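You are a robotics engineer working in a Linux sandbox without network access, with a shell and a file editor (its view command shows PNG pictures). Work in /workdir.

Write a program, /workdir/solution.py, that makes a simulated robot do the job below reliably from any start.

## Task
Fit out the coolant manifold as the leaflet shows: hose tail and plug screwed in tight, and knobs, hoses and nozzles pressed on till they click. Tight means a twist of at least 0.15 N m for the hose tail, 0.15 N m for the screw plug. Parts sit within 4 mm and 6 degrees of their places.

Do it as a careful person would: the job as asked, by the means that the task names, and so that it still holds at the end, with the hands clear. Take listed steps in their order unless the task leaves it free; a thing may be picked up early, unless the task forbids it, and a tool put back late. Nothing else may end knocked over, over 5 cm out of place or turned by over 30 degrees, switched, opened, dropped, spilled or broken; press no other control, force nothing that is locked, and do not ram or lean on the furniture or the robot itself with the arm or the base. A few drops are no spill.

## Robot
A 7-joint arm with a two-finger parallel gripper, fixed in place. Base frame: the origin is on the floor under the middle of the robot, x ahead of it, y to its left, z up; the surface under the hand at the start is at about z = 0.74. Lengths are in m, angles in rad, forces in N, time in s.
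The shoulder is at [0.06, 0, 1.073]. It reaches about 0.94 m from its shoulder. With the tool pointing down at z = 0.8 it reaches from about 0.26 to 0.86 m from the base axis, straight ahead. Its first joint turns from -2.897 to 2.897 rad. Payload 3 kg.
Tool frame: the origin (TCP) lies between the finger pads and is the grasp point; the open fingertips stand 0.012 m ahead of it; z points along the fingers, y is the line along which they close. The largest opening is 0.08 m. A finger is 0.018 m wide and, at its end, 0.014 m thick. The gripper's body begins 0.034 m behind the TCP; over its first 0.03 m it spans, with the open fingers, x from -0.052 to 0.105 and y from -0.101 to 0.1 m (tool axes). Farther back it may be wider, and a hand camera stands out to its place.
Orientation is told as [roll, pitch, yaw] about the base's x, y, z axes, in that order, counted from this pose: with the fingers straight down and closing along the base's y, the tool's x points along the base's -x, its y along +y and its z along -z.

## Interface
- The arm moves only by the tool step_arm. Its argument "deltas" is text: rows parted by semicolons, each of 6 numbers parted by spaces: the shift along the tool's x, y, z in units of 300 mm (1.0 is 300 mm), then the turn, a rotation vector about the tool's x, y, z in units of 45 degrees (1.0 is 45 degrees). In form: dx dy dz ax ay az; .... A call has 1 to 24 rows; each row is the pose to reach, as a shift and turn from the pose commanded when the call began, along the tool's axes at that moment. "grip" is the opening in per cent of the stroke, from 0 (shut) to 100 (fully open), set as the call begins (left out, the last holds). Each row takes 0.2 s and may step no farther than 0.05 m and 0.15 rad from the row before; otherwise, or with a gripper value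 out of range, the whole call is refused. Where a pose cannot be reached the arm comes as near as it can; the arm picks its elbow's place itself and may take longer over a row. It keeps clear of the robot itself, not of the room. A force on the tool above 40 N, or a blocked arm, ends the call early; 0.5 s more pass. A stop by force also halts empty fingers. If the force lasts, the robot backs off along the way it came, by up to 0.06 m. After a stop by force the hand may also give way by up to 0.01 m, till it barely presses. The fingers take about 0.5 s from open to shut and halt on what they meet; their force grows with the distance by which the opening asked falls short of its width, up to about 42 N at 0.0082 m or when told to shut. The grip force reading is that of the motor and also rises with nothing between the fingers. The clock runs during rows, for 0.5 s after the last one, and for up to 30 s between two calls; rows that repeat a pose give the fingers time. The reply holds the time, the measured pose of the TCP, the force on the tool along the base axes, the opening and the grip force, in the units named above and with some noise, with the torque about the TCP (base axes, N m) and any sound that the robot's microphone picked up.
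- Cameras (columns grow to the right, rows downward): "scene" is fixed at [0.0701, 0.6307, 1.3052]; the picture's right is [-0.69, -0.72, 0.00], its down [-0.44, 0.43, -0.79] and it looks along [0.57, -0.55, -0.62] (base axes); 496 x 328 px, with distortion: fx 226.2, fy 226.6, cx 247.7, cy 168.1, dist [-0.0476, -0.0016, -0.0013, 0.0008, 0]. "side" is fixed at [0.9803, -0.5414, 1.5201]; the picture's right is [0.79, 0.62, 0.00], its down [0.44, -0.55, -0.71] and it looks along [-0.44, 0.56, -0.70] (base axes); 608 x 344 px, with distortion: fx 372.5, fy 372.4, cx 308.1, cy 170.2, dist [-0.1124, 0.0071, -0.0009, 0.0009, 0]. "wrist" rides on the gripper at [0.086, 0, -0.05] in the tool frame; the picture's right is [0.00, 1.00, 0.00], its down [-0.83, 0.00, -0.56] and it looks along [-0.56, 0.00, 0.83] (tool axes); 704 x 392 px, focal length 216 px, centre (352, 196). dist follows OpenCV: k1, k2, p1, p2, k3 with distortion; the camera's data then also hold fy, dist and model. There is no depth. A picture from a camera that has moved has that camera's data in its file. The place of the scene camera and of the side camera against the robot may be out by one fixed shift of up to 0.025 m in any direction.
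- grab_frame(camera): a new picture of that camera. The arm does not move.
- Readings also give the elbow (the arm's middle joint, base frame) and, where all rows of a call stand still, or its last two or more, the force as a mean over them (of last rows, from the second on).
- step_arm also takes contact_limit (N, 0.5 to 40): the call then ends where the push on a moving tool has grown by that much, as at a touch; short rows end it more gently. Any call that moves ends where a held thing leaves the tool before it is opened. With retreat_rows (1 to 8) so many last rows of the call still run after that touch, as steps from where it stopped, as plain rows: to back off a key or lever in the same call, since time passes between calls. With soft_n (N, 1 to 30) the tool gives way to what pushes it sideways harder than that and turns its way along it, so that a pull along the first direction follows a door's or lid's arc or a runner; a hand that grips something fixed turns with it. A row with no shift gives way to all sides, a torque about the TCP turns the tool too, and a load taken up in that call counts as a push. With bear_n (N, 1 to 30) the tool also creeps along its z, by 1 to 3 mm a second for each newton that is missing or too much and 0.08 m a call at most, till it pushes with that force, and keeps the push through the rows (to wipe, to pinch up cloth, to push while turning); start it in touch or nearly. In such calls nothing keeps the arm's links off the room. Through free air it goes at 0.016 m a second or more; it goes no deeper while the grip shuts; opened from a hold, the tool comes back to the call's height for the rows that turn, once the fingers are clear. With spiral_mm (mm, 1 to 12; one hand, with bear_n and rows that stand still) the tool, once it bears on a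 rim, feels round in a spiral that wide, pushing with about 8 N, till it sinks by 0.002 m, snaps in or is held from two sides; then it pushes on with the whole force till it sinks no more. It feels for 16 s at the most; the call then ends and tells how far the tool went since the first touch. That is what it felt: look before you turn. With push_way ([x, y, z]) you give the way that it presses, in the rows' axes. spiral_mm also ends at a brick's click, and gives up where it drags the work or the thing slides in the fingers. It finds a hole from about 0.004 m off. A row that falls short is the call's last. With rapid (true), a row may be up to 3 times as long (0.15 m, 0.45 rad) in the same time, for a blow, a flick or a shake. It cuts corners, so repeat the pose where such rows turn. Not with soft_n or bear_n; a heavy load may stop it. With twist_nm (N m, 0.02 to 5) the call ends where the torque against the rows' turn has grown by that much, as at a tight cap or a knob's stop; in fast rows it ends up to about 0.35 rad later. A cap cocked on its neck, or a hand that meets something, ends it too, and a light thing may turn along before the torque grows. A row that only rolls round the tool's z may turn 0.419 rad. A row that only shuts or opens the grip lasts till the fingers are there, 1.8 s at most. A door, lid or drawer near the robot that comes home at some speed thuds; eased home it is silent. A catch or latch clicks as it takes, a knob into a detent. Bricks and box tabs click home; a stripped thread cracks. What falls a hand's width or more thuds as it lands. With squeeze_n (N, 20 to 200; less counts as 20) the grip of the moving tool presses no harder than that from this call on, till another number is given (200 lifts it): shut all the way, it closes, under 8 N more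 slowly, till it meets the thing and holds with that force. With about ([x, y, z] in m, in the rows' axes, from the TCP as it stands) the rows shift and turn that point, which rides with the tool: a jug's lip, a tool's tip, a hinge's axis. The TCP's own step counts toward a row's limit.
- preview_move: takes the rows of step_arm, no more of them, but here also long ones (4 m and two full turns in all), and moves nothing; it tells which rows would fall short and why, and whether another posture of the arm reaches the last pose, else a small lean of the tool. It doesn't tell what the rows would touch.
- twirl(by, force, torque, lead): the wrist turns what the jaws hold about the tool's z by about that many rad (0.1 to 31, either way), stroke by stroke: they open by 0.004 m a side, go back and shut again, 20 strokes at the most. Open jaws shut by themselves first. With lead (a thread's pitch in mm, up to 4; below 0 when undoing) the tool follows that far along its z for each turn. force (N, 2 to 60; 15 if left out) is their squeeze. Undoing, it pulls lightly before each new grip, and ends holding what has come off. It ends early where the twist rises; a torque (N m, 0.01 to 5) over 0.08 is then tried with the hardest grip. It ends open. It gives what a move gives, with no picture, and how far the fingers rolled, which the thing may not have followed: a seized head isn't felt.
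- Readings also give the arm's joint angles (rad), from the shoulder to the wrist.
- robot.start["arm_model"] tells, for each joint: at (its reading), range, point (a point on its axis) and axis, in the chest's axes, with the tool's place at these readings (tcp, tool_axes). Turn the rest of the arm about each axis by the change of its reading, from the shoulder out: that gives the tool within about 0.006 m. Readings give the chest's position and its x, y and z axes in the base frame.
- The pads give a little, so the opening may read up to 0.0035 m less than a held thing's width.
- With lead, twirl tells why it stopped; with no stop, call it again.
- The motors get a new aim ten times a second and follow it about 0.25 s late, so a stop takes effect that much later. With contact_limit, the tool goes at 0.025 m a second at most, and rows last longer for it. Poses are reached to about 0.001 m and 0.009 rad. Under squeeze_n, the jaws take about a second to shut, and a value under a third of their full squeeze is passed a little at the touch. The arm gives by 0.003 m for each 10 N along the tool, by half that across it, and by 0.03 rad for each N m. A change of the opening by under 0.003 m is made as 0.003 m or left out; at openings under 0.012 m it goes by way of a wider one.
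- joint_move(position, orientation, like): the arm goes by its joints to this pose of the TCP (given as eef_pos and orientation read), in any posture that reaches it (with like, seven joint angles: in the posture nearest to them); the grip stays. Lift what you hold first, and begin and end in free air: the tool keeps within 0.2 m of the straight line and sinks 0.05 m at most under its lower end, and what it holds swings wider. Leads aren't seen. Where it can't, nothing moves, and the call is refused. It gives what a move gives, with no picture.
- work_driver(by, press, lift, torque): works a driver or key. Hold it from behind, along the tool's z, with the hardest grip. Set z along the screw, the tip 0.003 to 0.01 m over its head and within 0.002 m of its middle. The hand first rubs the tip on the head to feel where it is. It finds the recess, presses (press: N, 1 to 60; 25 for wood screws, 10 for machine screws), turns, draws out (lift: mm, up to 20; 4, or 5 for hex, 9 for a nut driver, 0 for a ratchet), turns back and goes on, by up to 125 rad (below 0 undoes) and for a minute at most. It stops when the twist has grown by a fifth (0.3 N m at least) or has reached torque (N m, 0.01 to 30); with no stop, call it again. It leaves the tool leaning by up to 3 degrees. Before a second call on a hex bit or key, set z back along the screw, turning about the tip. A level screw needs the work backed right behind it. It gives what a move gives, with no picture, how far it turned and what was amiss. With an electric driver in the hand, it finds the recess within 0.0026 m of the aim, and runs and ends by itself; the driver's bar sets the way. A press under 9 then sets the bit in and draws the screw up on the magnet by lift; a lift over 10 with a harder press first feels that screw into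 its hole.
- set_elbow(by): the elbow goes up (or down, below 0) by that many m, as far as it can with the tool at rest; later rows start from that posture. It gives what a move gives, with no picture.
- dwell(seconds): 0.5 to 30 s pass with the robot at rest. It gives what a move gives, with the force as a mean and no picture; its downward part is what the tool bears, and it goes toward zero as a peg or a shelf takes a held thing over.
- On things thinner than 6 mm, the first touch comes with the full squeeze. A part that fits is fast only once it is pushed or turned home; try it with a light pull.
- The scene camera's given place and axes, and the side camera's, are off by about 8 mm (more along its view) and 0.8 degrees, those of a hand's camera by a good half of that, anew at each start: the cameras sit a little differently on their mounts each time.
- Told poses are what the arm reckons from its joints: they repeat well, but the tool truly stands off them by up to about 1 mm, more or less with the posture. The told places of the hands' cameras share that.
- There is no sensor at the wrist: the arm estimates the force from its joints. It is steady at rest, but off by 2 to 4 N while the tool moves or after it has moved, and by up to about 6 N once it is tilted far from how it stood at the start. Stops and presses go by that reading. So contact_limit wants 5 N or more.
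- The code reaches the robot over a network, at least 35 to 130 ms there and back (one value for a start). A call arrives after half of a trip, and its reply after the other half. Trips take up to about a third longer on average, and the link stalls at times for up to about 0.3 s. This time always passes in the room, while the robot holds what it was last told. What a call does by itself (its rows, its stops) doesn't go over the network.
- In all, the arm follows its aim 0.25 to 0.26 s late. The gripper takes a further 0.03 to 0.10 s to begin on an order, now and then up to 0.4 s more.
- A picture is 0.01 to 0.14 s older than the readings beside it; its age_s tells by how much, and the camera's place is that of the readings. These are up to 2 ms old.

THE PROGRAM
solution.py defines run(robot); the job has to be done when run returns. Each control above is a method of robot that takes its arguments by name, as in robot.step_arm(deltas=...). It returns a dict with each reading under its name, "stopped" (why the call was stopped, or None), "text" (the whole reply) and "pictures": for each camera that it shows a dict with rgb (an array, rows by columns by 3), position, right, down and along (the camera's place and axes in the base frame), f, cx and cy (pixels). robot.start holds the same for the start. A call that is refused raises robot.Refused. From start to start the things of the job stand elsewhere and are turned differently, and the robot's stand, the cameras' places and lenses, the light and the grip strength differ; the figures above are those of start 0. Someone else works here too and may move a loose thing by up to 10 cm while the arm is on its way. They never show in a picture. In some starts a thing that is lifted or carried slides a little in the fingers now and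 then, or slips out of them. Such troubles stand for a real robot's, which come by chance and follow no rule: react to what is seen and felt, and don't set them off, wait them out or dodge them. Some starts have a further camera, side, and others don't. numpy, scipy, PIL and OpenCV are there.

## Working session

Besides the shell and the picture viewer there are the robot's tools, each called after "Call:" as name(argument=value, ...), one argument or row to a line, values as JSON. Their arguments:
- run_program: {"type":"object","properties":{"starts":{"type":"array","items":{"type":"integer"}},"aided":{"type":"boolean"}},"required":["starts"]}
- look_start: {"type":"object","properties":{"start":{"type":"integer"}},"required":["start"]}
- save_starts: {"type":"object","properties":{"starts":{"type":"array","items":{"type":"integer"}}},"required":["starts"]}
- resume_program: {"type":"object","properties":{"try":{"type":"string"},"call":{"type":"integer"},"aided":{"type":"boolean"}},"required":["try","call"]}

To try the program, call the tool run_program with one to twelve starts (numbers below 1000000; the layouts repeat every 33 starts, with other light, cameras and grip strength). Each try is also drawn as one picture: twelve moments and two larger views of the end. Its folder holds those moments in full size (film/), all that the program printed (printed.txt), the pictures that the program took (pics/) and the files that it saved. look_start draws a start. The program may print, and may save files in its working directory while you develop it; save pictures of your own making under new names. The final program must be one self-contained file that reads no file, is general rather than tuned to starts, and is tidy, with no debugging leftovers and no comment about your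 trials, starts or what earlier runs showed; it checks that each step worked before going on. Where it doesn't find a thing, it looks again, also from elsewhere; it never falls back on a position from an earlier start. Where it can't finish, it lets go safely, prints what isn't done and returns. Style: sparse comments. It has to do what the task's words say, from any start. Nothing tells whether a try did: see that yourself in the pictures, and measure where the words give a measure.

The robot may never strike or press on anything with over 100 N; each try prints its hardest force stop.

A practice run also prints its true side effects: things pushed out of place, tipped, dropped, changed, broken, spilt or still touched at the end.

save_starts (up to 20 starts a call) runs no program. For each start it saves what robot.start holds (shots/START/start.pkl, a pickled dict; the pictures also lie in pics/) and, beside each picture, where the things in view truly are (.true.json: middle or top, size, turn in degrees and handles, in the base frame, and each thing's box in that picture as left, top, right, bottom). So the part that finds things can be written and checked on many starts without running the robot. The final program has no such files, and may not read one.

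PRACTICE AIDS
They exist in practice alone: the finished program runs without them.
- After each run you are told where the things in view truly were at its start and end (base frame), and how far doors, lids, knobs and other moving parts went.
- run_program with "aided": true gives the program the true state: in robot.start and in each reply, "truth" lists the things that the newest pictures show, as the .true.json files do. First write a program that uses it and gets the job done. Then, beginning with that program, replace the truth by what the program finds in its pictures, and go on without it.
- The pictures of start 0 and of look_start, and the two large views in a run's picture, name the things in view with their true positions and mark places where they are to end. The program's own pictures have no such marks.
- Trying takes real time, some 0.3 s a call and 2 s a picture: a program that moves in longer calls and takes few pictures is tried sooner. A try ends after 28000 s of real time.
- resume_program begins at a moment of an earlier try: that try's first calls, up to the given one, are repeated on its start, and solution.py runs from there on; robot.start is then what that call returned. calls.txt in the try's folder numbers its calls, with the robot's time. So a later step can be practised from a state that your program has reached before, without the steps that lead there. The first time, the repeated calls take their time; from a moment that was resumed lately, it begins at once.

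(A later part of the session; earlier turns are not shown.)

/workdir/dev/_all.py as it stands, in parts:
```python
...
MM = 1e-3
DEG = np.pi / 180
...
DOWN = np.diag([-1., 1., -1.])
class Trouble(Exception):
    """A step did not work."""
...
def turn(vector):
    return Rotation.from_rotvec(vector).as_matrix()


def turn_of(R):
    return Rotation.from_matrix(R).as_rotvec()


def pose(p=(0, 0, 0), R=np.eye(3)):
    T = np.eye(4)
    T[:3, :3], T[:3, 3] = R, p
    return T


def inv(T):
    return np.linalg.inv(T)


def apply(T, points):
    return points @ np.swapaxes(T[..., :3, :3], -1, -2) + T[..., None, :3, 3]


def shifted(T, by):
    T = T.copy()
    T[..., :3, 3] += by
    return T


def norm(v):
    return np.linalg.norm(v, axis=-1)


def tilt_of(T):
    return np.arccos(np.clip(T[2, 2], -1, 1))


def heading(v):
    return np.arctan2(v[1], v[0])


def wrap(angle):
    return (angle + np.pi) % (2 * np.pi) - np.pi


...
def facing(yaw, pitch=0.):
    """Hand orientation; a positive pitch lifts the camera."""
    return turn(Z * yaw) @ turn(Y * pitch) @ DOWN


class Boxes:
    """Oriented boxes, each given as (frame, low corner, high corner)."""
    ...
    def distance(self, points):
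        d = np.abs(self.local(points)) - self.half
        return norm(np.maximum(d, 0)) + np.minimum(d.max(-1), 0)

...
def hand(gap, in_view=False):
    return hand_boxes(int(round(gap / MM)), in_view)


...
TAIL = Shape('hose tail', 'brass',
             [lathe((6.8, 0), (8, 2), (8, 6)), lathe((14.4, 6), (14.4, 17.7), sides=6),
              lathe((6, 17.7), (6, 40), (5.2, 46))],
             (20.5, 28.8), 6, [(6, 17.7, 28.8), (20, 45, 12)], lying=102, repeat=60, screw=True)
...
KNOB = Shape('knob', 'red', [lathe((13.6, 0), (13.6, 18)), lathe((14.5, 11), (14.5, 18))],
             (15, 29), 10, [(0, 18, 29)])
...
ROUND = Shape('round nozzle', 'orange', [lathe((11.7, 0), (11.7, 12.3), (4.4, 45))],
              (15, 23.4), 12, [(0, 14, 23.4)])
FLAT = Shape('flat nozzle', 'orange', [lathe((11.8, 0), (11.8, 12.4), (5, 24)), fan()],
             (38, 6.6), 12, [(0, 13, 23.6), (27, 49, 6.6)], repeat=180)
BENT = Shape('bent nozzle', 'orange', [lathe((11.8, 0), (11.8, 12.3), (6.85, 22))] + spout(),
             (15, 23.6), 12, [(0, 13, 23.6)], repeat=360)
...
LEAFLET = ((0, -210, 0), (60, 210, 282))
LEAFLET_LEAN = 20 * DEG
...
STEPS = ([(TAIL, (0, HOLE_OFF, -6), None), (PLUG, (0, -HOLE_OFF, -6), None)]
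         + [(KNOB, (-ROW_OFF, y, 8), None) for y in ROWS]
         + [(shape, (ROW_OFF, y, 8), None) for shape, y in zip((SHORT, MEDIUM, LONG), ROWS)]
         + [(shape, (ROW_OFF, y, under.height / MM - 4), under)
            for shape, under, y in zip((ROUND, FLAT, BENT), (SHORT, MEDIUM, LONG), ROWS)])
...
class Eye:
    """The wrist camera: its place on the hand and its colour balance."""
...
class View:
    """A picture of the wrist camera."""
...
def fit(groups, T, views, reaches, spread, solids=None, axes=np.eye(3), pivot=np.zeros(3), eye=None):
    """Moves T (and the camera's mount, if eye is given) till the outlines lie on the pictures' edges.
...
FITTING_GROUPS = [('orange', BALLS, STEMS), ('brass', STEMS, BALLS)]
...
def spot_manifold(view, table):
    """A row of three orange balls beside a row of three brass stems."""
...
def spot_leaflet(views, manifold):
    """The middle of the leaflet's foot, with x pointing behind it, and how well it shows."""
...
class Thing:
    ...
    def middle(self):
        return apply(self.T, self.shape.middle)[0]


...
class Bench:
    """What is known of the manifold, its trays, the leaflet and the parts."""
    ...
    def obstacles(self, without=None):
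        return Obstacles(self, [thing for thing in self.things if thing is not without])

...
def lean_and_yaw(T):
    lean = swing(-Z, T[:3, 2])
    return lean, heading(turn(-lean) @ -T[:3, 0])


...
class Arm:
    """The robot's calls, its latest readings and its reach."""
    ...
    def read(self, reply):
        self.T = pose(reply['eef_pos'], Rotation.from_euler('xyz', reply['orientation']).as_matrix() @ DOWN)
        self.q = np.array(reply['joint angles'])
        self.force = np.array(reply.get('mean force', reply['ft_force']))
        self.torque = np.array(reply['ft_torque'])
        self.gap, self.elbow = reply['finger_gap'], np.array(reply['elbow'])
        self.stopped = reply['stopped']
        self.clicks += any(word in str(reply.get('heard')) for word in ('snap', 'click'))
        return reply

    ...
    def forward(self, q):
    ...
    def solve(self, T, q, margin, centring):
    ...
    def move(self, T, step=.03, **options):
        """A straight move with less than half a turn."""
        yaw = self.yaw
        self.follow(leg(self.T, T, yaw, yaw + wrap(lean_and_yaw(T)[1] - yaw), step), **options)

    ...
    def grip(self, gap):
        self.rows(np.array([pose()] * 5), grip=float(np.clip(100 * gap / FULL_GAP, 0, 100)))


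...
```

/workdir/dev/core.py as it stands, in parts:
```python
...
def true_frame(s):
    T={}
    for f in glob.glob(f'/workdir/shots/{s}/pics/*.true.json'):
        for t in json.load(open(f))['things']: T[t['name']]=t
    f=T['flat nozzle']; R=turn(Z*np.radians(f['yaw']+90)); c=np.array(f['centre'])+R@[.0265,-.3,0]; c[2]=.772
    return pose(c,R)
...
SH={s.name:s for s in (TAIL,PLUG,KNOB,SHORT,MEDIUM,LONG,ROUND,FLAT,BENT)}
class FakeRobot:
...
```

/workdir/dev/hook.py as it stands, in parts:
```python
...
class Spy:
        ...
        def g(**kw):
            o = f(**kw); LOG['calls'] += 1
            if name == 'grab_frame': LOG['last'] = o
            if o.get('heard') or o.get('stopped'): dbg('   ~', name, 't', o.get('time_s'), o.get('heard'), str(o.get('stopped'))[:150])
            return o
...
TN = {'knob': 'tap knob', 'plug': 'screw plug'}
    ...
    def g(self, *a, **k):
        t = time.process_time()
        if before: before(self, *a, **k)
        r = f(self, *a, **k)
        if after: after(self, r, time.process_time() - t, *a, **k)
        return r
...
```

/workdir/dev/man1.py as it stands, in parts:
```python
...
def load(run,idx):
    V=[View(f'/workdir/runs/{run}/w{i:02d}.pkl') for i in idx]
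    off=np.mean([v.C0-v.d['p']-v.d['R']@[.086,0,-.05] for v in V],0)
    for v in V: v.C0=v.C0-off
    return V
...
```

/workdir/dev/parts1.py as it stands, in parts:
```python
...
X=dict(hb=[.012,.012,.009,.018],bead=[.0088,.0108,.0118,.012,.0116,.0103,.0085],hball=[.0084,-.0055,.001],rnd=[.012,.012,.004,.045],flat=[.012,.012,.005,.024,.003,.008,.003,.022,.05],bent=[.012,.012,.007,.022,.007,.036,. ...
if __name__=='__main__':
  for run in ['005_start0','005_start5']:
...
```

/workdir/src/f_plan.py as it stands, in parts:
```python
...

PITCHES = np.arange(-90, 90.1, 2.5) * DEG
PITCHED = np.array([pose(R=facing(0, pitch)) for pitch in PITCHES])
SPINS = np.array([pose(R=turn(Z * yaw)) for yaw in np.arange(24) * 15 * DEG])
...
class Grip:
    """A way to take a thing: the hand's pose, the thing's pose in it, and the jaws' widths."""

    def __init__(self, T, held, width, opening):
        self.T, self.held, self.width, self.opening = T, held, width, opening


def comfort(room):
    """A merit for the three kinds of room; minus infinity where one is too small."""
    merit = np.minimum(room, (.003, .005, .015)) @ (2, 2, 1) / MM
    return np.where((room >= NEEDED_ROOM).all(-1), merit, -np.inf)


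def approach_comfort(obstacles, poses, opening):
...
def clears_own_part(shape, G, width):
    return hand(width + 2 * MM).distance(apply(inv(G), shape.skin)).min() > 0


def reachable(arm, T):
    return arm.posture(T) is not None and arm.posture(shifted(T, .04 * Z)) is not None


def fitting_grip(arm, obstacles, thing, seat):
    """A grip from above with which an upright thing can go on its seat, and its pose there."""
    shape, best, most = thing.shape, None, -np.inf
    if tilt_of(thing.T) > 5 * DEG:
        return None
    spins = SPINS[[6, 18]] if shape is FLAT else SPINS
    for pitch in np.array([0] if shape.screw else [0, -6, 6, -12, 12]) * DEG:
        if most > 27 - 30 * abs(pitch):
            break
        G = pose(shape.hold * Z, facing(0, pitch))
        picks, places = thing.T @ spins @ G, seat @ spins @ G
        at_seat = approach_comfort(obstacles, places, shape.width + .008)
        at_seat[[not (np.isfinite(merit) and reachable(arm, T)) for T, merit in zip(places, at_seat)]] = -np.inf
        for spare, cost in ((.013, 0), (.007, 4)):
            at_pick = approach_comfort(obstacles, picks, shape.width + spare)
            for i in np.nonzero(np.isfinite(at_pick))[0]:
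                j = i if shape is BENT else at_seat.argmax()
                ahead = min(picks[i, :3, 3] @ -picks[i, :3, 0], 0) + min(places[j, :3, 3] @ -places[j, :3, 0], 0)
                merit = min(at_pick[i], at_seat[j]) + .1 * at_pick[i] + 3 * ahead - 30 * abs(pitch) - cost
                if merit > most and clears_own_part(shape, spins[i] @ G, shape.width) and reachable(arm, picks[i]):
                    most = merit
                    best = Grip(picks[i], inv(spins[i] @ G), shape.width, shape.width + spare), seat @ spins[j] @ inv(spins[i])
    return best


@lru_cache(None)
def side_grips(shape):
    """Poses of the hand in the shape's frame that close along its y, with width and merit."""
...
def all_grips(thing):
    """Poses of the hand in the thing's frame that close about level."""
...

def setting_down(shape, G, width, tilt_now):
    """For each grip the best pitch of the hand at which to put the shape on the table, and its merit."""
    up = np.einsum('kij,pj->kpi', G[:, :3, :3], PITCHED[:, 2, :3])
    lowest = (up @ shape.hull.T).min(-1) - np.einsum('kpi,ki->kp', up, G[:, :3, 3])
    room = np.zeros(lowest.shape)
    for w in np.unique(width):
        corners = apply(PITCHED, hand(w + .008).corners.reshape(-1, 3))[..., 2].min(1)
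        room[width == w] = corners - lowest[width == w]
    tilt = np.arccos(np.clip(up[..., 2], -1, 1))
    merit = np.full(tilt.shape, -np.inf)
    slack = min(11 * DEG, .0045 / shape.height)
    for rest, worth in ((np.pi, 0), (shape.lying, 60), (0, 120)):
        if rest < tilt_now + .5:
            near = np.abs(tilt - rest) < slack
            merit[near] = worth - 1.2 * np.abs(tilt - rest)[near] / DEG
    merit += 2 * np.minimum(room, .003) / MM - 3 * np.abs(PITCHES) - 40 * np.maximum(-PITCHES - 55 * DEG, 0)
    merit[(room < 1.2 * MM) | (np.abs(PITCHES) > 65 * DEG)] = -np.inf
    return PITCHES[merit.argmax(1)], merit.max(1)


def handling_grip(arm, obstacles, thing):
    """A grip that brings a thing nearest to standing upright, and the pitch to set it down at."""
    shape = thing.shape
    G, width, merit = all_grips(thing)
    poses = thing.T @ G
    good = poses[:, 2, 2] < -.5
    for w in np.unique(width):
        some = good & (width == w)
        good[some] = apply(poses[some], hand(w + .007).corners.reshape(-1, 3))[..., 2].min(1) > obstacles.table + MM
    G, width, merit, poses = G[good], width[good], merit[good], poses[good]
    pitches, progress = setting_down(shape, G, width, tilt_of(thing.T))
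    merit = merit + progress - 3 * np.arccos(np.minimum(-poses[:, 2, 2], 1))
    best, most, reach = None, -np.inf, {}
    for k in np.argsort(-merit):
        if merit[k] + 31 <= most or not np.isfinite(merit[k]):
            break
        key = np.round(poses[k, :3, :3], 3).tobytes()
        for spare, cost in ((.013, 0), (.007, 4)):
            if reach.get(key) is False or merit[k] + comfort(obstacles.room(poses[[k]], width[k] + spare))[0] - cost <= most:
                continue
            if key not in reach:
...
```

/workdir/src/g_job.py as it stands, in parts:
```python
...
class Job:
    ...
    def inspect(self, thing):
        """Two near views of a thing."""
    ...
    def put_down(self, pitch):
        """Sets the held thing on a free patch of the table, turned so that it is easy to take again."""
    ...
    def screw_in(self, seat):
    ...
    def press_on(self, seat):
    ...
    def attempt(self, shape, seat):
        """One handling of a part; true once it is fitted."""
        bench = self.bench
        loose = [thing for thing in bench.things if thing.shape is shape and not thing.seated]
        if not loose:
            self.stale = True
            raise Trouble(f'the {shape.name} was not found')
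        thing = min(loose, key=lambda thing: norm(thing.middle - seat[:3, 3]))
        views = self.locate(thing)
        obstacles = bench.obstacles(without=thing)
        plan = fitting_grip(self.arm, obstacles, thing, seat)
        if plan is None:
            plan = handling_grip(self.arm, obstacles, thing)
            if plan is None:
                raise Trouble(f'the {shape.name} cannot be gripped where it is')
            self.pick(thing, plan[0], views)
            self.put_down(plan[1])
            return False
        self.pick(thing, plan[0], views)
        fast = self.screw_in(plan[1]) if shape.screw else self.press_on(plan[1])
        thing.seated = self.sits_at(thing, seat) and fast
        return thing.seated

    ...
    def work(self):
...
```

View /tmp/a.png

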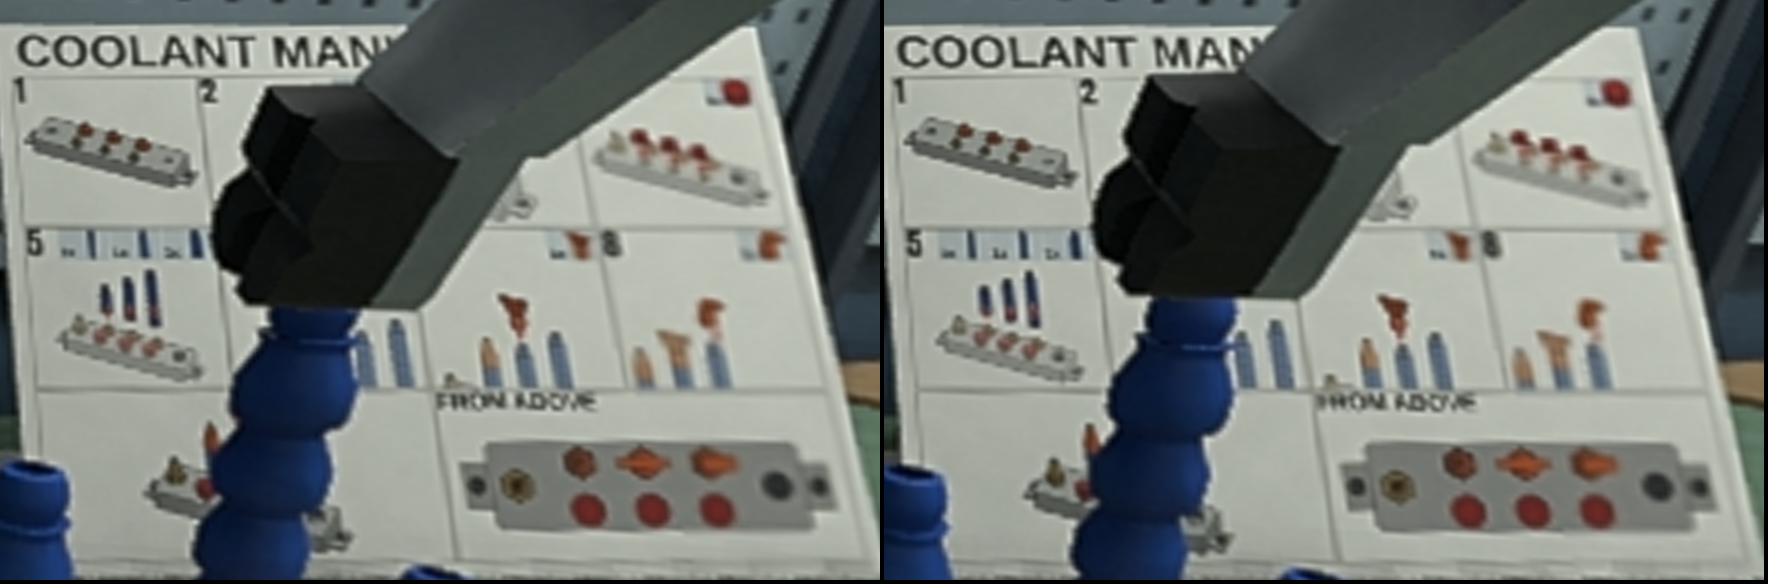

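```bash
cd /workdir && cat >> dev/core.py <<'E'
def truth_of(s):
    out={}
    for f in glob.glob(f'/workdir/shots/{s}/pics/*.true.json'):
        for t in json.load(open(f))['things']: out[(t['name'],tuple(np.round(t['centre'],2)))]=t
    return list(out.values())
def truth_bench(s,rng):
    b=Bench(true_frame(s)); L=truth_of(s); F=b.frame; TN={'tap knob':'knob','screw plug':'plug'}
    lf=[t for t in L if t['name']=='leaflet']
    if lf:
        t=lf[0]; R=turn(Z*np.radians(t['yaw']+90)); c=np.array(t['centre'])+R@[-.05,0,0]; c[2]=.74; b.leaflet=pose(c,R)
    for t in L:
        sh=SH.get(TN.get(t['name'],t['name']))
        if not sh: continue
        c=np.array(t['centre']); R=F[:3,:3]
        if t['tilt']>170: R=turn(X*np.pi)
        elif t['tilt']>30: R=turn(Z*rng.uniform(0,6.3))@turn(Y*sh.lying)@turn(Z*30*DEG)
        b.things.append(Thing(sh,pose(c-R@sh.middle,R)))
    return b
E
cat > /tmp/t.py <<'E'
import sys; sys.path.insert(0,'/workdir/dev')
from core import *
rng=np.random.default_rng(0)
for s in range(20):
    b=truth_bench(s,rng); F=b.frame; Fi=inv(F); L=Fi@b.leaflet
    row={t.shape.name:apply(Fi,t.middle)[0]/MM for t in b.things}
    r={t.shape.name:norm(t.middle[:2]-(.06,0)) for t in b.things}
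    Lb=Boxes([(b.leaflet @ pose(R=turn(Y * LEAFLET_LEAN)), *LEAFLET)])
    d=[Lb.distance(apply(F,np.array([0,y,.048])))[0,0]/MM for y in (.112,-.112)]
    print(s,len(b.things),'F',F[:2,3].round(2),'h%.0f'%(heading(F[:3,0])/DEG),'leaf',(L[:2,3]/MM).round(),'%.0f'%(heading(L[:3,0])/DEG),np.round(d),' '.join('%s:%.0f(%.2f)'%(n[:2],row[n][1],r[n]) for n in ('short hose','medium hose','long hose','round nozzle','flat nozzle','bent nozzle') if n in row), ' '.join('%s:%.0f,%.0f(%.2f)'%(n[-4:],*row[n][:2],r[n]) for n in ('hose tail','plug') if n in row))
E
python3 /tmp/t.py
```

```text
0 11 F [0.66 0.  ] h0 leaf [60.  0.] 0 [84. 84.] sh:235(0.69) me:365(0.74) lo:300(0.71) ro:242(0.65) fl:300(0.65) be:358(0.67) tail:117,-11(0.71) plug:-98,-414(0.65)
1 11 F [0.46 0.54] h45 leaf [60.  0.] -0 [84. 84.] sh:235(0.79) me:365(0.85) lo:300(0.81) ro:235(0.72) fl:300(0.75) be:358(0.78) tail:9,-495(0.78) plug:88,-90(0.75)
2 11 F [0.66 0.1 ] h0 leaf [60.  0.] 0 [84. 84.] sh:235(0.73) me:365(0.80) lo:300(0.76) ro:239(0.69) fl:300(0.70) be:358(0.73) tail:123,-242(0.73) plug:-85,-292(0.55)
3 11 F [0.57 0.43] h45 leaf [60.  0.] -0 [84. 84.] sh:235(0.74) me:365(0.78) lo:300(0.75) ro:235(0.66) fl:300(0.68) be:358(0.71) tail:-75,-428(0.76) plug:-114,-30(0.56)
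4 11 F [0.54 0.54] h45 leaf [60.  0.] -0 [84. 84.] sh:235(0.81) me:365(0.87) lo:300(0.84) ro:247(0.77) fl:300(0.77) be:358(0.80) tail:-116,8(0.60) plug:70,-72(0.79)
5 11 F [0.66 0.  ] h0 leaf [60.  0.] 0 [84. 84.] sh:235(0.69) me:365(0.74) lo:300(0.71) ro:234(0.63) fl:300(0.65) be:358(0.67) tail:68,-68(0.67) plug:-111,-361(0.61)
6 11 F [0.53 0.54] h45 leaf [60. -0.] -0 [84. 84.] sh:235(0.81) me:365(0.87) lo:300(0.84) ro:235(0.74) fl:300(0.77) be:358(0.80) tail:-101,-1(0.61) plug:-78,-200(0.66)
7 11 F [0.54 0.46] h45 leaf [60.  0.] -0 [84. 84.] sh:235(0.75) me:365(0.80) lo:300(0.77) ro:242(0.70) fl:300(0.70) be:358(0.73) tail:10,-441(0.81) plug:98,-157(0.78)
8 11 F [0.57 0.43] h45 leaf [60.  0.] -0 [84. 84.] sh:235(0.74) me:365(0.78) lo:300(0.75) ro:250(0.69) fl:300(0.68) be:358(0.71) tail:69,-160(0.77) plug:-51,-171(0.66)
9 11 F [0.54 0.46] h45 leaf [60.  0.] -0 [84. 84.] sh:235(0.75) me:365(0.80) lo:300(0.77) ro:237(0.70) fl:300(0.70) be:358(0.73) tail:-60,-27(0.61) plug:48,-148(0.73)
10 11 F [ 0.66 -0.1 ] h0 leaf [60.  0.] 0 [84. 84.] sh:235(0.66) me:365(0.70) lo:300(0.68) ro:248(0.60) fl:300(0.61) be:358(0.63) tail:-75,-62(0.55) plug:30,-182(0.69)
11 11 F [0.5 0.5] h45 leaf [60.  0.] -0 [84. 84.] sh:235(0.76) me:365(0.82) lo:300(0.79) ro:246(0.72) fl:300(0.72) be:358(0.75) tail:-70,-114(0.60) plug:115,-256(0.81)
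12 11 F [0.66 0.  ] h0 leaf [60.  0.] 0 [84. 84.] sh:235(0.69) me:365(0.74) lo:300(0.71) ro:235(0.62) fl:300(0.65) be:358(0.67) tail:119,-303(0.78) plug:87,-180(0.71)
13 11 F [0.53 0.46] h45 leaf [60.  0.] -0 [84. 84.] sh:235(0.75) me:365(0.80) lo:300(0.77) ro:245(0.70) fl:300(0.70) be:358(0.73) tail:30,-458(0.84) plug:7,-168(0.69)
14 11 F [0.57 0.43] h45 leaf [60.  0.] -0 [84. 84.] sh:235(0.74) me:365(0.78) lo:300(0.75) ro:235(0.66) fl:300(0.68) be:358(0.71) tail:119,-307(0.86) plug:37,-462(0.87)
15 11 F [0.54 0.46] h45 leaf [60.  0.] -0 [84. 84.] sh:235(0.75) me:365(0.80) lo:300(0.77) ro:242(0.71) fl:300(0.70) be:358(0.73) tail:134,-312(0.86) plug:-78,-152(0.61)
16 11 F [0.61 0.39] h45 leaf [60.  0.] -0 [84. 84.] sh:235(0.72) me:365(0.76) lo:300(0.74) ro:238(0.68) fl:300(0.67) be:358(0.69) tail:79,-125(0.78) plug:-125,-270(0.66)
17 11 F [ 0.66 -0.05] h0 leaf [60.  0.] 0 [84. 84.] sh:235(0.67) me:365(0.72) lo:300(0.69) ro:240(0.63) fl:300(0.62) be:358(0.65) tail:56,-150(0.68) plug:-30,-459(0.76)
18 11 F [0.5 0.5] h45 leaf [ 150. -111.] -0 [169. 169.] sh:235(0.76) me:365(0.82) lo:300(0.79) ro:251(0.71) fl:300(0.72) be:358(0.75) tail:-82,-429(0.70) plug:-98,-186(0.58)
19 11 F [ 0.66 -0.05] h0 leaf [60.  0.] 0 [84. 84.] sh:235(0.67) me:365(0.72) lo:300(0.69) ro:247(0.62) fl:300(0.62) be:358(0.65) tail:-47,-165(0.59) plug:105,-324(0.80)
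```

```bash
cd /workdir && cat > /tmp/t.py <<'E'
import sys; sys.path.insert(0,'/workdir/dev')
from core import *
rng=np.random.default_rng(0)
out={}
for s in range(20):
    b=truth_bench(s,rng); F=b.frame; Fi=inv(F)
    st=FakeRobot(s).start; e=Eye(st); v=View(e,st['pictures']['wrist'],st['eef_pos'],st['finger_gap'])
    fr=spot_manifold(v,.74); fr=fit(FITTING_GROUPS,fr,[v],(6,4,3,2),[.01,.01,1e-5,1e-5,1e-5,.03])
    L,sc=spot_leaflet([v],fr); L=inv(fr)@L; out[s]=L
    Lb=Boxes([(L @ pose(R=turn(Y * LEAFLET_LEAN)), *LEAFLET)])
    d=[Lb.distance(np.array([[0,y,.048]]))[0,0]/MM for y in (.112,-.112)]
    print(s,'%.2f'%sc,(L[:2,3]/MM).round(),'%.0f'%(heading(L[:3,0])/DEG),np.round(d),[(t.shape.name[:2],(apply(Fi,t.middle)[0]/MM).round().astype(int).tolist(),round(tilt_of(t.T)/DEG)) for t in b.things if t.shape in (ROUND,KNOB)])
pickle.dump(out,open('/workdir/dev/leaflets.pkl','wb'))
print([t for t in truth_of(18) if t['name']=='round nozzle'], [t for t in truth_of(1) if t['name']=='round nozzle'])
E
python3 /tmp/t.py
```

```text
0 0.65 [181.   2.] 4 [191. 204.] [('kn', [-2, -250, 1], 0), ('kn', [24, -331, 1], 0), ('kn', [-26, -365, 1], 0), ('ro', [3, 242, 15], 0)]
1 0.77 [190.  13.] -12 [221. 179.] [('kn', [3, -252, 1], 0), ('kn', [-1, -307, 1], 0), ('kn', [-27, -365, 1], 0), ('ro', [-26, 235, 15], 0)]
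2 0.81 [171.  98.] -12 [188. 148.] [('kn', [2, -246, 1], 0), ('kn', [26, -340, 1], 0), ('kn', [-26, -365, 1], 0), ('ro', [0, 239, 15], 0)]
3 0.79 [118.  31.] -9 [148. 116.] [('kn', [54, -235, 1], 0), ('kn', [-9, -306, 1], 0), ('kn', [5, -359, 1], 0), ('ro', [-26, 235, 15], 0)]
4 0.55 [143. 120.] -7 [160. 141.] [('kn', [-10, -254, 1], 0), ('kn', [-27, -300, 1], 0), ('kn', [29, -310, 1], 0), ('ro', [-3, 247, 15], 0)]
5 0.75 [ 169. -113.] 1 [184. 186.] [('kn', [34, -262, 1], 0), ('kn', [31, -339, 1], 0), ('kn', [-26, -365, 1], 0), ('ro', [-7, 234, 15], 0)]
6 0.45 [159.  89.] -10 [178. 143.] [('kn', [38, -271, 1], 0), ('kn', [-22, -281, 1], 0), ('kn', [16, -335, 1], 0), ('ro', [-26, 235, 15], 0)]
7 0.59 [199. -80.] -9 [241. 207.] [('kn', [-5, -234, 1], 0), ('kn', [-1, -300, 1], 0), ('kn', [-2, -356, 1], 0), ('ro', [-2, 242, 15], 0)]
8 0.57 [149. -51.] -4 [178. 163.] [('kn', [22, -259, 1], 0), ('kn', [34, -312, 1], 0), ('kn', [-19, -332, 1], 0), ('ro', [-2, 250, 15], 0)]
9 0.56 [189. -13.] -18 [232. 168.] [('kn', [-5, -244, 1], 0), ('kn', [-23, -319, 1], 0), ('kn', [-26, -365, 1], 0), ('ro', [-3, 237, 15], 0)]
10 0.51 [198.  29.] -14 [226. 176.] [('kn', [-2, -241, 1], 0), ('kn', [-12, -309, 1], 0), ('kn', [-10, -359, 1], 0), ('ro', [-11, 248, 15], 0)]
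11 0.65 [199.  33.] -10 [224. 187.] [('kn', [2, -251, 1], 0), ('kn', [27, -326, 1], 0), ('kn', [-26, -365, 1], 0), ('ro', [-2, 246, 15], 0)]
12 0.80 [ 183. -136.] 0 [202. 199.] [('kn', [30, -273, 1], 0), ('kn', [-18, -273, 1], 0), ('kn', [42, -350, 1], 0), ('ro', [-26, 235, 15], 0)]
13 0.53 [ 119. -131.] 15 [ 95. 131.] [('kn', [-33, -255, 1], 0), ('kn', [-25, -318, 1], 0), ('kn', [-26, -365, 1], 0), ('ro', [-5, 245, 15], 0)]
14 0.80 [121. -16.] -7 [154. 130.] [('kn', [-5, -251, 1], 0), ('kn', [-28, -301, 1], 0), ('kn', [44, -329, 1], 0), ('ro', [-26, 235, 15], 0)]
15 0.68 [117. -20.] 8 [118. 148.] [('kn', [41, -271, 1], 0), ('kn', [44, -340, 1], 0), ('kn', [-13, -355, 1], 0), ('ro', [3, 242, 15], 0)]
16 0.57 [149.  67.] -4 [170. 155.] [('kn', [44, -238, 1], 0), ('kn', [49, -313, 1], 0), ('kn', [-2, -339, 1], 0), ('ro', [7, 238, 15], 0)]
17 0.57 [164. -29.] -1 [184. 181.] [('kn', [-3, -250, 1], 0), ('kn', [15, -312, 1], 0), ('kn', [-26, -365, 1], 0), ('ro', [3, 240, 15], 0)]
18 0.70 [ 110. -109.] 0 [130. 131.] [('kn', [44, -272, 1], 0), ('kn', [-27, -279, 1], 0), ('kn', [42, -357, 1], 0), ('ro', [-14, 251, 15], 0)]
19 0.52 [196.  87.] 8 [206. 237.] [('kn', [47, -266, 1], 0), ('kn', [33, -330, 1], 0), ('kn', [-14, -352, 1], 0), ('ro', [-8, 247, 15], 0)]
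[{'name': 'round nozzle', 'centre': [0.313, 0.667, 0.787], 'size': [0.024, 0.024, 0.045], 'yaw': -42.0, 'tilt': 0, 'foot_top_z': [0.764, 0.809]}] [{'name': 'round nozzle', 'centre': [0.28, 0.683, 0.787], 'size': [0.024, 0.024, 0.045], 'yaw': -45.0, 'tilt': 0, 'foot_top_z': [0.764, 0.809], 'box': [80, 124, 87, 134]}]
```

```bash
cd /workdir && python3 - <<'E'
s=open('src/f_plan.py').read()
a=s.index("def fitting_grip("); b=s.index("@lru_cache(None)\ndef side_grips")
s=s[:a]+'''def fitting_grip(arm, obstacles, thing, seat):
    """The best grip with which an upright thing can go straight on its seat, or None."""
    shape, best, most = thing.shape, None, -np.inf
    if tilt_of(thing.T) > 5 * DEG:
        return None
    spins = SPINS[[6, 18]] if shape is FLAT else SPINS
    for pitch in np.array([0] if shape.screw else [0, -6, 6, -12, 12, -18, 18, -25, 25, 32, 40, 48]) * DEG:
        if most > 28 - 20 * abs(pitch):
            break
        G = pose(shape.hold * Z, facing(0, pitch))
        picks, places = thing.T @ spins @ G, seat @ spins @ G
        at_seat = approach_comfort(obstacles, places, shape.width + .008)
        at_seat[[not (np.isfinite(merit) and reachable(arm, T)) for T, merit in zip(places, at_seat)]] = -np.inf
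        for spare, cost in ((.013, 0), (.007, 4)):
            at_pick = approach_comfort(obstacles, picks, shape.width + spare)
            for i in np.nonzero(np.isfinite(at_pick))[0]:
                j = i if shape is BENT else at_seat.argmax()
                ahead = min(picks[i, :3, 3] @ -picks[i, :3, 0], 0) + min(places[j, :3, 3] @ -places[j, :3, 0], 0)
                merit = min(at_pick[i], at_seat[j]) + .1 * at_pick[i] + 3 * ahead - 20 * abs(pitch) - cost
                if merit > most and clears_own_part(shape, spins[i] @ G, shape.width) and reachable(arm, picks[i]):
                    most, best = merit, Grip(picks[i], inv(spins[i] @ G), shape.width, shape.width + spare, merit)
                    best.seat = seat @ spins[j] @ inv(spins[i])
    return best


'''+s[b:]
s=s.replace('''    def __init__(self, T, held, width, opening):
        self.T, self.held, self.width, self.opening = T, held, width, opening
''','''    def __init__(self, T, held, width, opening, merit):
        self.T, self.held, self.width, self.opening, self.merit = T, held, width, opening, merit
        self.seat = self.pitch = None
''')
open('src/f_plan.py','w').write(s)
E
cat > /tmp/t.py <<'E'
import sys; sys.path.insert(0,'/workdir/dev')
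from core import *
from itertools import permutations
rng=np.random.default_rng(0); LF=pickle.load(open('/workdir/dev/leaflets.pkl','rb'))
def pt(T): l,y=lean_and_yaw(T); return '%.0f/%.0f'%((y-h)/DEG,np.arcsin(T[2,0])/DEG)
for s in (0,1,2,3,4,6,13,15,18):
    arm=Arm(FakeRobot(s)); print('start',s)
    for order in ((0,1,2),(0,2,1)):
        b=truth_bench(s,rng); b.leaflet=b.frame@LF[s]; h=heading(b.frame[:3,0]); out=[]; t0=time.time()
        for k in [0,1,2,3,4]+[5+o for o in order]+[8,9,10]:
            sh,foot,under=STEPS[k]; th=[t for t in b.things if t.shape is sh and not t.seated][0]; seat=b.frame@pose(np.array(foot)*MM)
            if k>=5:
                ob=b.obstacles(without=th); g=fitting_grip(arm,ob,th,seat)
                out.append('%s:'%sh.name[:2]+('%.0f %s>%s'%(g.merit,pt(g.T),pt(g.seat@inv(g.held))) if g else 'NONE'))
            th.T=seat; th.seated=True
        print('   ',' | '.join(out),'%.0fs'%(time.time()-t0))
E
python3 /tmp/t.py
```

```text
start 0
    sh:26 90/-12>0/-12 | me:24 -45/-12>0/-12 | lo:34 0/0>0/0 | ro:26 -30/0>60/0 | fl:34 90/0>90/0 | be:34 60/0>60/0 1s
    sh:26 90/-12>0/-12 | lo:34 0/0>0/0 | me:25 0/12>90/12 | ro:26 -30/0>60/0 | fl:34 90/0>90/0 | be:34 60/0>60/0 1s
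start 1
    sh:26 90/-12>-0/-12 | me:17 -210/40>60/40 | lo:32 0/-6>0/-6 | ro:26 75/0>60/0 | fl:34 90/0>90/0 | be:34 60/0>60/0 3s
    sh:26 90/-12>-0/-12 | lo:32 0/-6>0/-6 | me:25 -180/18>60/18 | ro:26 75/0>60/0 | fl:34 90/0>90/0 | be:34 60/0>60/0 2s
start 2
    sh:26 90/-12>0/-12 | me:24 -45/-12>0/-12 | lo:34 0/0>0/0 | ro:24 -30/0>60/0 | fl:34 90/0>90/0 | be:34 60/0>60/0 2s
    sh:26 90/-12>0/-12 | lo:34 0/0>0/0 | me:25 -45/12>90/12 | ro:24 -30/0>60/0 | fl:34 90/0>90/0 | be:34 60/0>60/0 1s
start 3
    sh:26 90/-12>-0/-12 | me:25 -75/-12>0/-12 | lo:34 0/0>0/0 | ro:26 -75/0>60/0 | fl:34 90/0>90/0 | be:34 60/0>60/0 1s
    sh:26 90/-12>-0/-12 | lo:34 0/0>0/0 | me:25 90/12>90/12 | ro:26 -75/0>60/0 | fl:34 90/0>90/0 | be:34 60/0>60/0 1s
start 4
    sh:26 90/-12>-0/-12 | me:6 -195/48>135/48 | lo:30 0/-12>0/-12 | ro:14 60/-12>-90/-12 | fl:34 90/0>90/0 | be:30 75/-6>75/-6 5s
    sh:26 90/-12>-0/-12 | lo:30 0/-12>0/-12 | me:25 0/-25>-90/-25 | ro:14 60/-12>-90/-12 | fl:34 90/0>90/0 | be:30 75/-6>75/-6 3s
start 6
    sh:26 90/-12>-0/-12 | me:6 -195/48>135/48 | lo:30 0/-12>0/-12 | ro:26 -75/0>60/0 | fl:34 90/0>90/0 | be:30 75/-6>75/-6 3s
    sh:26 90/-12>-0/-12 | lo:30 0/-12>0/-12 | me:25 0/-25>-90/-25 | ro:26 -75/0>60/0 | fl:34 90/0>90/0 | be:30 75/-6>75/-6 2s
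start 13
    sh:26 90/-12>-0/-12 | me:24 -45/-12>-0/-12 | lo:34 0/0>0/0 | ro:14 60/-12>-45/-12 | fl:34 90/0>90/0 | be:34 60/0>60/0 2s
    sh:26 90/-12>-0/-12 | lo:34 0/0>0/0 | me:25 -60/12>75/12 | ro:14 60/-12>-45/-12 | fl:34 90/0>90/0 | be:34 60/0>60/0 2s
start 15
    sh:24 105/-12>0/-12 | me:24 -45/-12>-0/-12 | lo:34 0/0>0/0 | ro:26 -30/0>60/0 | fl:34 90/0>90/0 | be:34 60/0>60/0 2s
    sh:24 105/-12>0/-12 | lo:34 0/0>0/0 | me:25 -60/12>90/12 | ro:26 -30/0>60/0 | fl:34 90/0>90/0 | be:34 60/0>60/0 1s
start 18
    sh:26 90/-12>-0/-12 | me:25 -45/-25>-0/-25 | lo:34 0/0>0/0 | ro:16 75/-12>-90/-12 | fl:34 90/0>90/0 | be:34 60/0>60/0 2s
    sh:26 90/-12>-0/-12 | lo:34 0/0>0/0 | me:23 -210/12>90/12 | ro:16 75/-12>-90/-12 | fl:34 90/0>90/0 | be:34 60/0>60/0 2s
```

```bash
cd /workdir && python3 - <<'E'
s=open('src/f_plan.py').read()
a=s.index("def setting_down(")
s=s[:a]+'''def setting_down(shape, G, width, tilt_now):
    """For each grip the best pitch of the hand at which to put the shape on the table, and its merit."""
    tilt = np.arccos(np.clip(G[:, 2, :3] @ PITCHED[:, 2, :3].T, -1, 1))
    merit = np.full(tilt.shape, -np.inf)
    slack = min(11 * DEG, .0045 / shape.height)
    for rest, worth in ((np.pi, 0), (shape.lying, 60), (0, 120)):
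        if rest < tilt_now + .5:
            near = np.abs(tilt - rest) < slack
            merit[near] = worth - 1.2 * np.abs(tilt - rest)[near] / DEG
    k, p = np.nonzero(np.isfinite(merit))
    up = np.einsum('kij,kj->ki', G[k, :3, :3], PITCHED[p, 2, :3])
    ups, which = np.unique(up.round(3), axis=0, return_inverse=True)
    lowest = (ups @ shape.hull.T).min(1)[which.ravel()] - (up * G[k, :3, 3]).sum(1)
    room = apply(PITCHED, hand(width.max() + .008).corners.reshape(-1, 3))[..., 2].min(1)[p] - lowest
    merit[k, p] += np.where(room < 1.2 * MM, -np.inf, 2 * np.minimum(room, .003) / MM - 3 * np.abs(PITCHES[p]))
    return PITCHES[merit.argmax(1)], merit.max(1)


def handling_grip(arm, obstacles, thing):
    """The grip that brings a thing nearest to standing upright, or None."""
    shape = thing.shape
    G, width, merit = all_grips(thing)
    poses = thing.T @ G
    good = poses[:, 2, 2] < -.5
    for w in np.unique(width):
        some = good & (width == w)
        good[some] = apply(poses[some], hand(w + .007).corners.reshape(-1, 3))[..., 2].min(1) > obstacles.table + MM
    G, width, merit, poses = G[good], width[good], merit[good], poses[good]
    if not good.any():
        return None
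    pitches, progress = setting_down(shape, G, width, tilt_of(thing.T))
    merit = merit + progress - 3 * np.arccos(np.minimum(-poses[:, 2, 2], 1))
    best, most, reach = None, -np.inf, {}
    for k in np.argsort(-merit):
        if merit[k] + 31 <= most or not np.isfinite(merit[k]):
            break
        key = np.round(poses[k, :3, :3], 3).tobytes()
        for spare, cost in ((.013, 0), (.007, 4)):
            if reach.get(key) is False or merit[k] + comfort(obstacles.room(poses[[k]], width[k] + spare))[0] - cost <= most:
                continue
            if key not in reach:
                reach[key] = reachable(arm, poses[k])
            total = merit[k] + approach_comfort(obstacles, poses[[k]], width[k] + spare)[0] - cost
            if total > most and reach[key] and clears_own_part(shape, G[k], width[k]):
                most, best = total, Grip(poses[k], inv(G[k]), width[k], width[k] + spare, total)
                best.pitch = pitches[k]
    return best
'''
s=s.replace("PITCHES = np.arange(-90, 90.1, 2.5) * DEG","PITCHES = np.arange(-55, 65.1, 2.5) * DEG")
open('src/f_plan.py','w').write(s)
s=open('src/g_job.py').read()
a=s.index("        plan = fitting_grip(self.arm, obstacles, thing, seat)"); b=s.index("        thing.seated = self.sits_at")
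s=s[:a]+'''        grip = fitting_grip(self.arm, obstacles, thing, seat) or handling_grip(self.arm, obstacles, thing)
        if grip is None:
            raise Trouble(f'the {shape.name} cannot be gripped where it is')
        self.pick(thing, grip, views)
        if grip.seat is None:
            self.put_down(grip.pitch)
            return False
        fast = self.screw_in(grip.seat) if shape.screw else self.press_on(grip.seat)
'''+s[b:]
open('src/g_job.py','w').write(s)
E
cat > dev/kin.py <<'E'
"""Kinematic stand-in: planning and routing only."""
import sys; sys.path.insert(0,'/workdir/dev')
from core import *
LF=pickle.load(open('/workdir/dev/leaflets.pkl','rb'))
class Kin:
    class Refused(Exception): pass
    def __init__(s,n):
        s.start=FakeRobot(n).start; s.arm=Arm(s); s.q=s.arm.q.copy(); s.T=s.arm.T.copy(); s.gap=.08; s.calls=0; s.short=0; s.watch=None
    def reply(s):
        s.calls+=1
        R,p=np.eye(3),np.zeros(3)
        for i in range(3):
            K=s.arm.spins[i]; a=(s.q-s.arm.at)[i]; piv=R@s.arm.pivots[i]+p; R=R@(np.eye(3)+np.sin(a)*K+(1-np.cos(a))*K@K); p=piv-R@s.arm.pivots[i]
        return {'eef_pos':s.T[:3,3],'orientation':Rotation.from_matrix(s.T[:3,:3]@DOWN).as_euler('xyz'),'joint angles':s.q,'ft_force':[0,0,0],'ft_torque':[0,0,0],'finger_gap':s.gap,'stopped':None,'elbow':R@s.arm.pivots[3]+p}
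    def step_arm(s,deltas,grip=None,**k):
        rows=np.array([[float(x) for x in r.split()] for r in deltas.split(';')]); T0=s.T.copy(); assert len(rows)<=24
        if grip is not None: s.gap=max(grip*.0008,s.block() if grip==0 else 0)
        for r in rows:
            T=T0@pose(r[:3]*.3,turn(r[3:]*np.pi/4))
            assert norm(T[:3,3]-s.T[:3,3])<.05 and norm(turn_of(T[:3,:3]@s.T[:3,:3].T))<.15
            q=s.arm.solve(T,s.q,.0,0)
            if q is None: s.short+=1; break
            s.q,s.T=q,T
            if s.watch: s.watch(T,s.gap)
        return s.reply()
    def set_elbow(s,by):
        for _ in range(20):
            _,J=s.arm.forward(s.q); n=np.linalg.svd(J)[2][-1]; n=n*np.sign(n[2])
            q=s.arm.solve(s.T,s.q-n*np.clip(s.q[2],-.1,.1),0,0)
            if q is not None: s.q=q
        return s.reply()
def make(s,rng,edit=None):
    r=Kin(s); j=Job(r); b=j.bench=truth_bench(s,rng); b.leaflet=b.frame@LF[s]; h=heading(b.frame[:3,0]); log=j.log=[]
    def pt(T): l,y=lean_and_yaw(T); return '%.0f/%.0f'%(wrap(y-h)/DEG,np.arcsin(T[2,0])/DEG)
    j.set_up=lambda:None; j.look=lambda:None; j.confirm=lambda v:None; j.look_in_hand=lambda:None
    j.locate=lambda th:j.inspect(th)
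    b.refine=lambda sh,T,v,*a,**k:(T,np.array([[100,100]]))
    r.block=lambda:j.cur.width-.001
    _pick=j.pick
    def pick(th,g,v): j.cur=g; log.append('%s%.0f[%.0f w%.0f %s%s]'%(th.shape.name[:2] if th.shape is not TAIL else 'T',tilt_of(th.T)/DEG,g.merit,g.width/MM,pt(g.T),'' if g.pitch is None else '>%.0f'%(g.pitch/DEG))); _pick(th,g,v)
    j.pick=pick
    def feel(goal,point,limit,*a,**k):
        if j.placing:
            T=j.arm.T; goal=shifted(T,-Z*(apply(T@j.grip.held,j.thing.shape.hull)[:,2].min()-b.table))
        j.arm.move(goal); j.arm.clicks+=1; return np.zeros(3)
    j.feel_down=feel; j.feel_round=lambda *a:None; j.placing=False
    _pd=j.put_down
    def pd(*a):
        j.placing=True; th=j.thing
        try: _pd(*a)
        finally: j.placing=False
        t=tilt_of(th.T); rest=min((0,th.shape.lying,np.pi),key=lambda x:abs(x-t)); m=th.middle
        ax=np.cross(Z,th.T[:3,2]); ax/=norm(ax)+1e-12; R=turn(ax*(rest-t))@th.T[:3,:3]; f=m-R@th.shape.middle; f[2]=b.table-(th.shape.hull@R[2]).min(); th.T=pose(f,R)
    j.put_down=pd
    def twirl(**k): o=r.reply(); o['stopped']='twist'; return o
    r.twirl=twirl
    def sits(th,seat): th.T=seat.copy(); j.inspect(th); return True
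    j.sits_at=sits
    j.survey=lambda:None
    return j,r
if __name__=='__main__':
    import io,contextlib
    for s in map(int,sys.argv[2:]):
        rng=np.random.default_rng(int(sys.argv[1])+s); j,r=make(s,rng); t=time.time(); o=io.StringIO()
        with contextlib.redirect_stdout(o):
            try: j.work()
            except Exception as e: import traceback; traceback.print_exc(file=o)
        bad=[l for l in o.getvalue().splitlines() if not l.endswith('fitted')]
        print(s,'left',len(j.todo),'calls',r.calls,'short',r.short,'%.0fs'%(time.time()-t),' '.join(x for x in j.log if x[0] in 'Tp'),sorted(set(bad)),flush=True)
E
(python3 dev/kin.py 0 0 1 2 3 4 5 6 7 8 9 > /tmp/k1 2>&1 & OMP_NUM_THREADS=1 python3 dev/kin.py 0 10 11 12 13 14 15 16 17 18 19 > /tmp/k2 2>&1; wait); cat /tmp/k1 /tmp/k2 | cut -c1-400
```

```text
0 left 11 calls 70 short 0 53s  ['the hose tail cannot be gripped where it is']
1 left 11 calls 186 short 0 5s T102[108 w29 -40/-2>-2] T102[108 w29 79/2>2] T102[108 w29 -101/-2>-2] T102[108 w29 79/2>2] T102[108 w29 79/2>2] T102[108 w29 -101/-2>-2] T102[108 w29 -101/-2>-2] T102[108 w29 -101/-2>-2] T102[108 w29 -101/-2>-2] T102[108 w29 79/2>2] T102[108 w29 -101/-2>-2] T102[108 w29 -101/-2>-2] []
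2 left 11 calls 188 short 0 7s T102[99 w29 -86/-2>-2] T102[108 w29 106/2>2] T102[108 w29 -74/-2>-2] T102[108 w29 -74/-2>-2] T102[108 w29 -74/-2>-2] T102[108 w29 -74/-2>-2] T102[108 w29 106/2>2] T102[108 w29 106/2>2] T102[108 w29 -74/-2>-2] T102[108 w29 -74/-2>-2] T102[108 w29 -74/-2>-2] T102[108 w29 106/2>2] []
3 left 11 calls 181 short 0 4s T102[107 w29 -14/-8>-7] T102[108 w29 -118/-2>-2] T102[108 w29 62/2>2] T102[108 w29 -118/-2>-2] T102[108 w29 62/2>2] T102[108 w29 62/2>2] T102[108 w29 -118/-2>-2] T102[108 w29 62/2>2] T102[108 w29 -118/-2>-2] T102[108 w29 62/2>2] T102[108 w29 -118/-2>-2] T102[108 w29 62/2>2] []
4 left 11 calls 189 short 0 5s T102[101 w29 -65/-23>-22] T102[108 w29 95/2>2] T102[108 w29 -85/-2>-2] T102[108 w29 -85/-2>-2] T102[108 w29 -85/-2>-2] T102[108 w29 -85/-2>-2] T102[108 w29 -85/-2>-2] T102[108 w29 95/2>2] T102[108 w29 95/2>2] T102[108 w29 -85/-2>-2] T102[108 w29 -85/-2>-2] T102[108 w29 -85/-2>-2] []
5 left 11 calls 185 short 0 8s T102[92 w12 111/-2>-2] T102[108 w29 -106/-2>-2] T102[108 w29 74/2>2] T102[108 w29 -106/-2>-2] T102[108 w29 -106/-2>-2] T102[108 w29 74/2>2] T102[108 w29 74/2>2] T102[108 w29 74/2>2] T102[108 w29 74/2>2] T102[108 w29 -106/-2>-2] T102[108 w29 -106/-2>-2] T102[108 w29 74/2>2] []
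6 left 0 calls 228 short 0 9s T102[142 w12 -31/-32>65] T0[32 w29 -55/0] pl0[32 w26 -45/0] []
7 left 11 calls 183 short 0 7s T102[95 w46 91/10>0] T102[108 w29 150/2>2] T102[108 w29 62/2>2] T102[108 w29 62/2>2] T102[108 w29 62/2>2] T102[108 w29 -118/-2>-2] T102[108 w29 62/2>2] T102[108 w29 62/2>2] T102[108 w29 62/2>2] T102[108 w29 62/2>2] T102[108 w29 -118/-2>-2] T102[108 w29 62/2>2] []
8 left 11 calls 185 short 0 10s T102[89 w29 -104/13>12] T102[108 w29 -101/-2>-2] T102[108 w29 79/2>2] T102[108 w29 79/2>2] T102[108 w29 79/2>2] T102[108 w29 -101/-2>-2] T102[108 w29 -101/-2>-2] T102[108 w29 -101/-2>-2] T102[108 w29 79/2>2] T102[108 w29 79/2>2] T102[108 w29 79/2>2] T102[108 w29 -101/-2>-2] []
9 left 11 calls 186 short 0 8s T102[96 w46 -1/-15>-2] T102[108 w29 166/-2>-2] T102[108 w29 79/2>2] T102[108 w29 79/2>2] T102[108 w29 -101/-2>-2] T102[108 w29 79/2>2] T102[108 w29 -101/-2>-2] T102[108 w29 -101/-2>-2] T102[108 w29 79/2>2] T102[108 w29 79/2>2] T102[108 w29 79/2>2] T102[108 w29 79/2>2] []
10 left 11 calls 184 short 0 3s T102[108 w29 -15/-3>-2] T102[108 w29 74/2>2] T102[108 w29 -106/-2>-2] T102[108 w29 -106/-2>-2] T102[108 w29 -106/-2>-2] T102[108 w29 74/2>2] T102[108 w29 -106/-2>-2] T102[108 w29 -106/-2>-2] T102[108 w29 -106/-2>-2] T102[108 w29 74/2>2] T102[108 w29 -106/-2>-2] T102[108 w29 74/2>2] []
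11 left 11 calls 186 short 0 3s T102[108 w29 -179/-2>-2] T102[108 w29 -101/-2>-2] T102[108 w29 -101/-2>-2] T102[108 w29 -101/-2>-2] T102[108 w29 79/2>2] T102[108 w29 -101/-2>-2] T102[108 w29 79/2>2] T102[108 w29 -101/-2>-2] T102[108 w29 -101/-2>-2] T102[108 w29 79/2>2] T102[108 w29 -101/-2>-2] T102[108 w29 79/2>2] []
12 left 11 calls 196 short 0 6s T102[97 w46 1/0>0] T102[108 w29 -16/-2>-2] T102[108 w29 -106/-2>-2] T102[108 w29 -106/-2>-2] T102[108 w29 -106/-2>-2] T102[108 w29 -106/-2>-2] T102[108 w29 -106/-2>-2] T102[108 w29 -106/-2>-2] T102[108 w29 -106/-2>-2] T102[108 w29 -106/-2>-2] T102[108 w29 -106/-2>-2] T102[108 w29 -106/-2>-2] []
13 left 11 calls 187 short 0 4s T102[99 w29 85/8>7] T102[108 w29 -118/-2>-2] T102[108 w29 -118/-2>-2] T102[108 w29 -118/-2>-2] T102[108 w29 62/2>2] T102[108 w29 -118/-2>-2] T102[108 w29 62/2>2] T102[108 w29 62/2>2] T102[108 w29 62/2>2] T102[108 w29 -118/-2>-2] T102[108 w29 -118/-2>-2] T102[108 w29 -118/-2>-2] []
14 left 11 calls 82 short 0 45s  ['the hose tail cannot be gripped where it is']
15 left 11 calls 58 short 0 31s  ['the hose tail cannot be gripped where it is']
16 left 11 calls 191 short 0 5s T102[104 w29 -20/-7>-7] T102[108 w29 -101/-2>-2] T102[108 w29 -101/-2>-2] T102[108 w29 -101/-2>-2] T102[108 w29 79/2>2] T102[108 w29 -101/-2>-2] T102[108 w29 79/2>2] T102[108 w29 -101/-2>-2] T102[108 w29 79/2>2] T102[108 w29 79/2>2] T102[108 w29 -101/-2>-2] T102[108 w29 -101/-2>-2] []
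17 left 11 calls 184 short 0 5s T102[102 w12 125/3>2] T102[108 w29 74/2>2] T102[108 w29 74/2>2] T102[108 w29 -106/-2>-2] T102[108 w29 -106/-2>-2] T102[108 w29 74/2>2] T102[108 w29 74/2>2] T102[108 w29 -106/-2>-2] T102[108 w29 74/2>2] T102[108 w29 74/2>2] T102[108 w29 -106/-2>-2] T102[108 w29 -106/-2>-2] []
18 left 11 calls 192 short 0 4s T102[108 w29 -81/-2>-2] T102[108 w29 67/2>2] T102[108 w29 -113/-2>-2] T102[108 w29 -113/-2>-2] T102[108 w29 -113/-2>-2] T102[108 w29 -113/-2>-2] T102[108 w29 -113/-2>-2] T102[108 w29 -113/-2>-2] T102[108 w29 -113/-2>-2] T102[108 w29 -113/-2>-2] T102[108 w29 -113/-2>-2] T102[108 w29 -113/-2>-2] []
19 left 11 calls 189 short 0 8s T102[93 w46 -118/0>0] T102[108 w29 164/-2>-2] T102[108 w29 -106/-2>-2] T102[108 w29 74/2>2] T102[108 w29 -106/-2>-2] T102[108 w29 -106/-2>-2] T102[108 w29 74/2>2] T102[108 w29 -106/-2>-2] T102[108 w29 74/2>2] T102[108 w29 -106/-2>-2] T102[108 w29 74/2>2] T102[108 w29 -106/-2>-2] []
```

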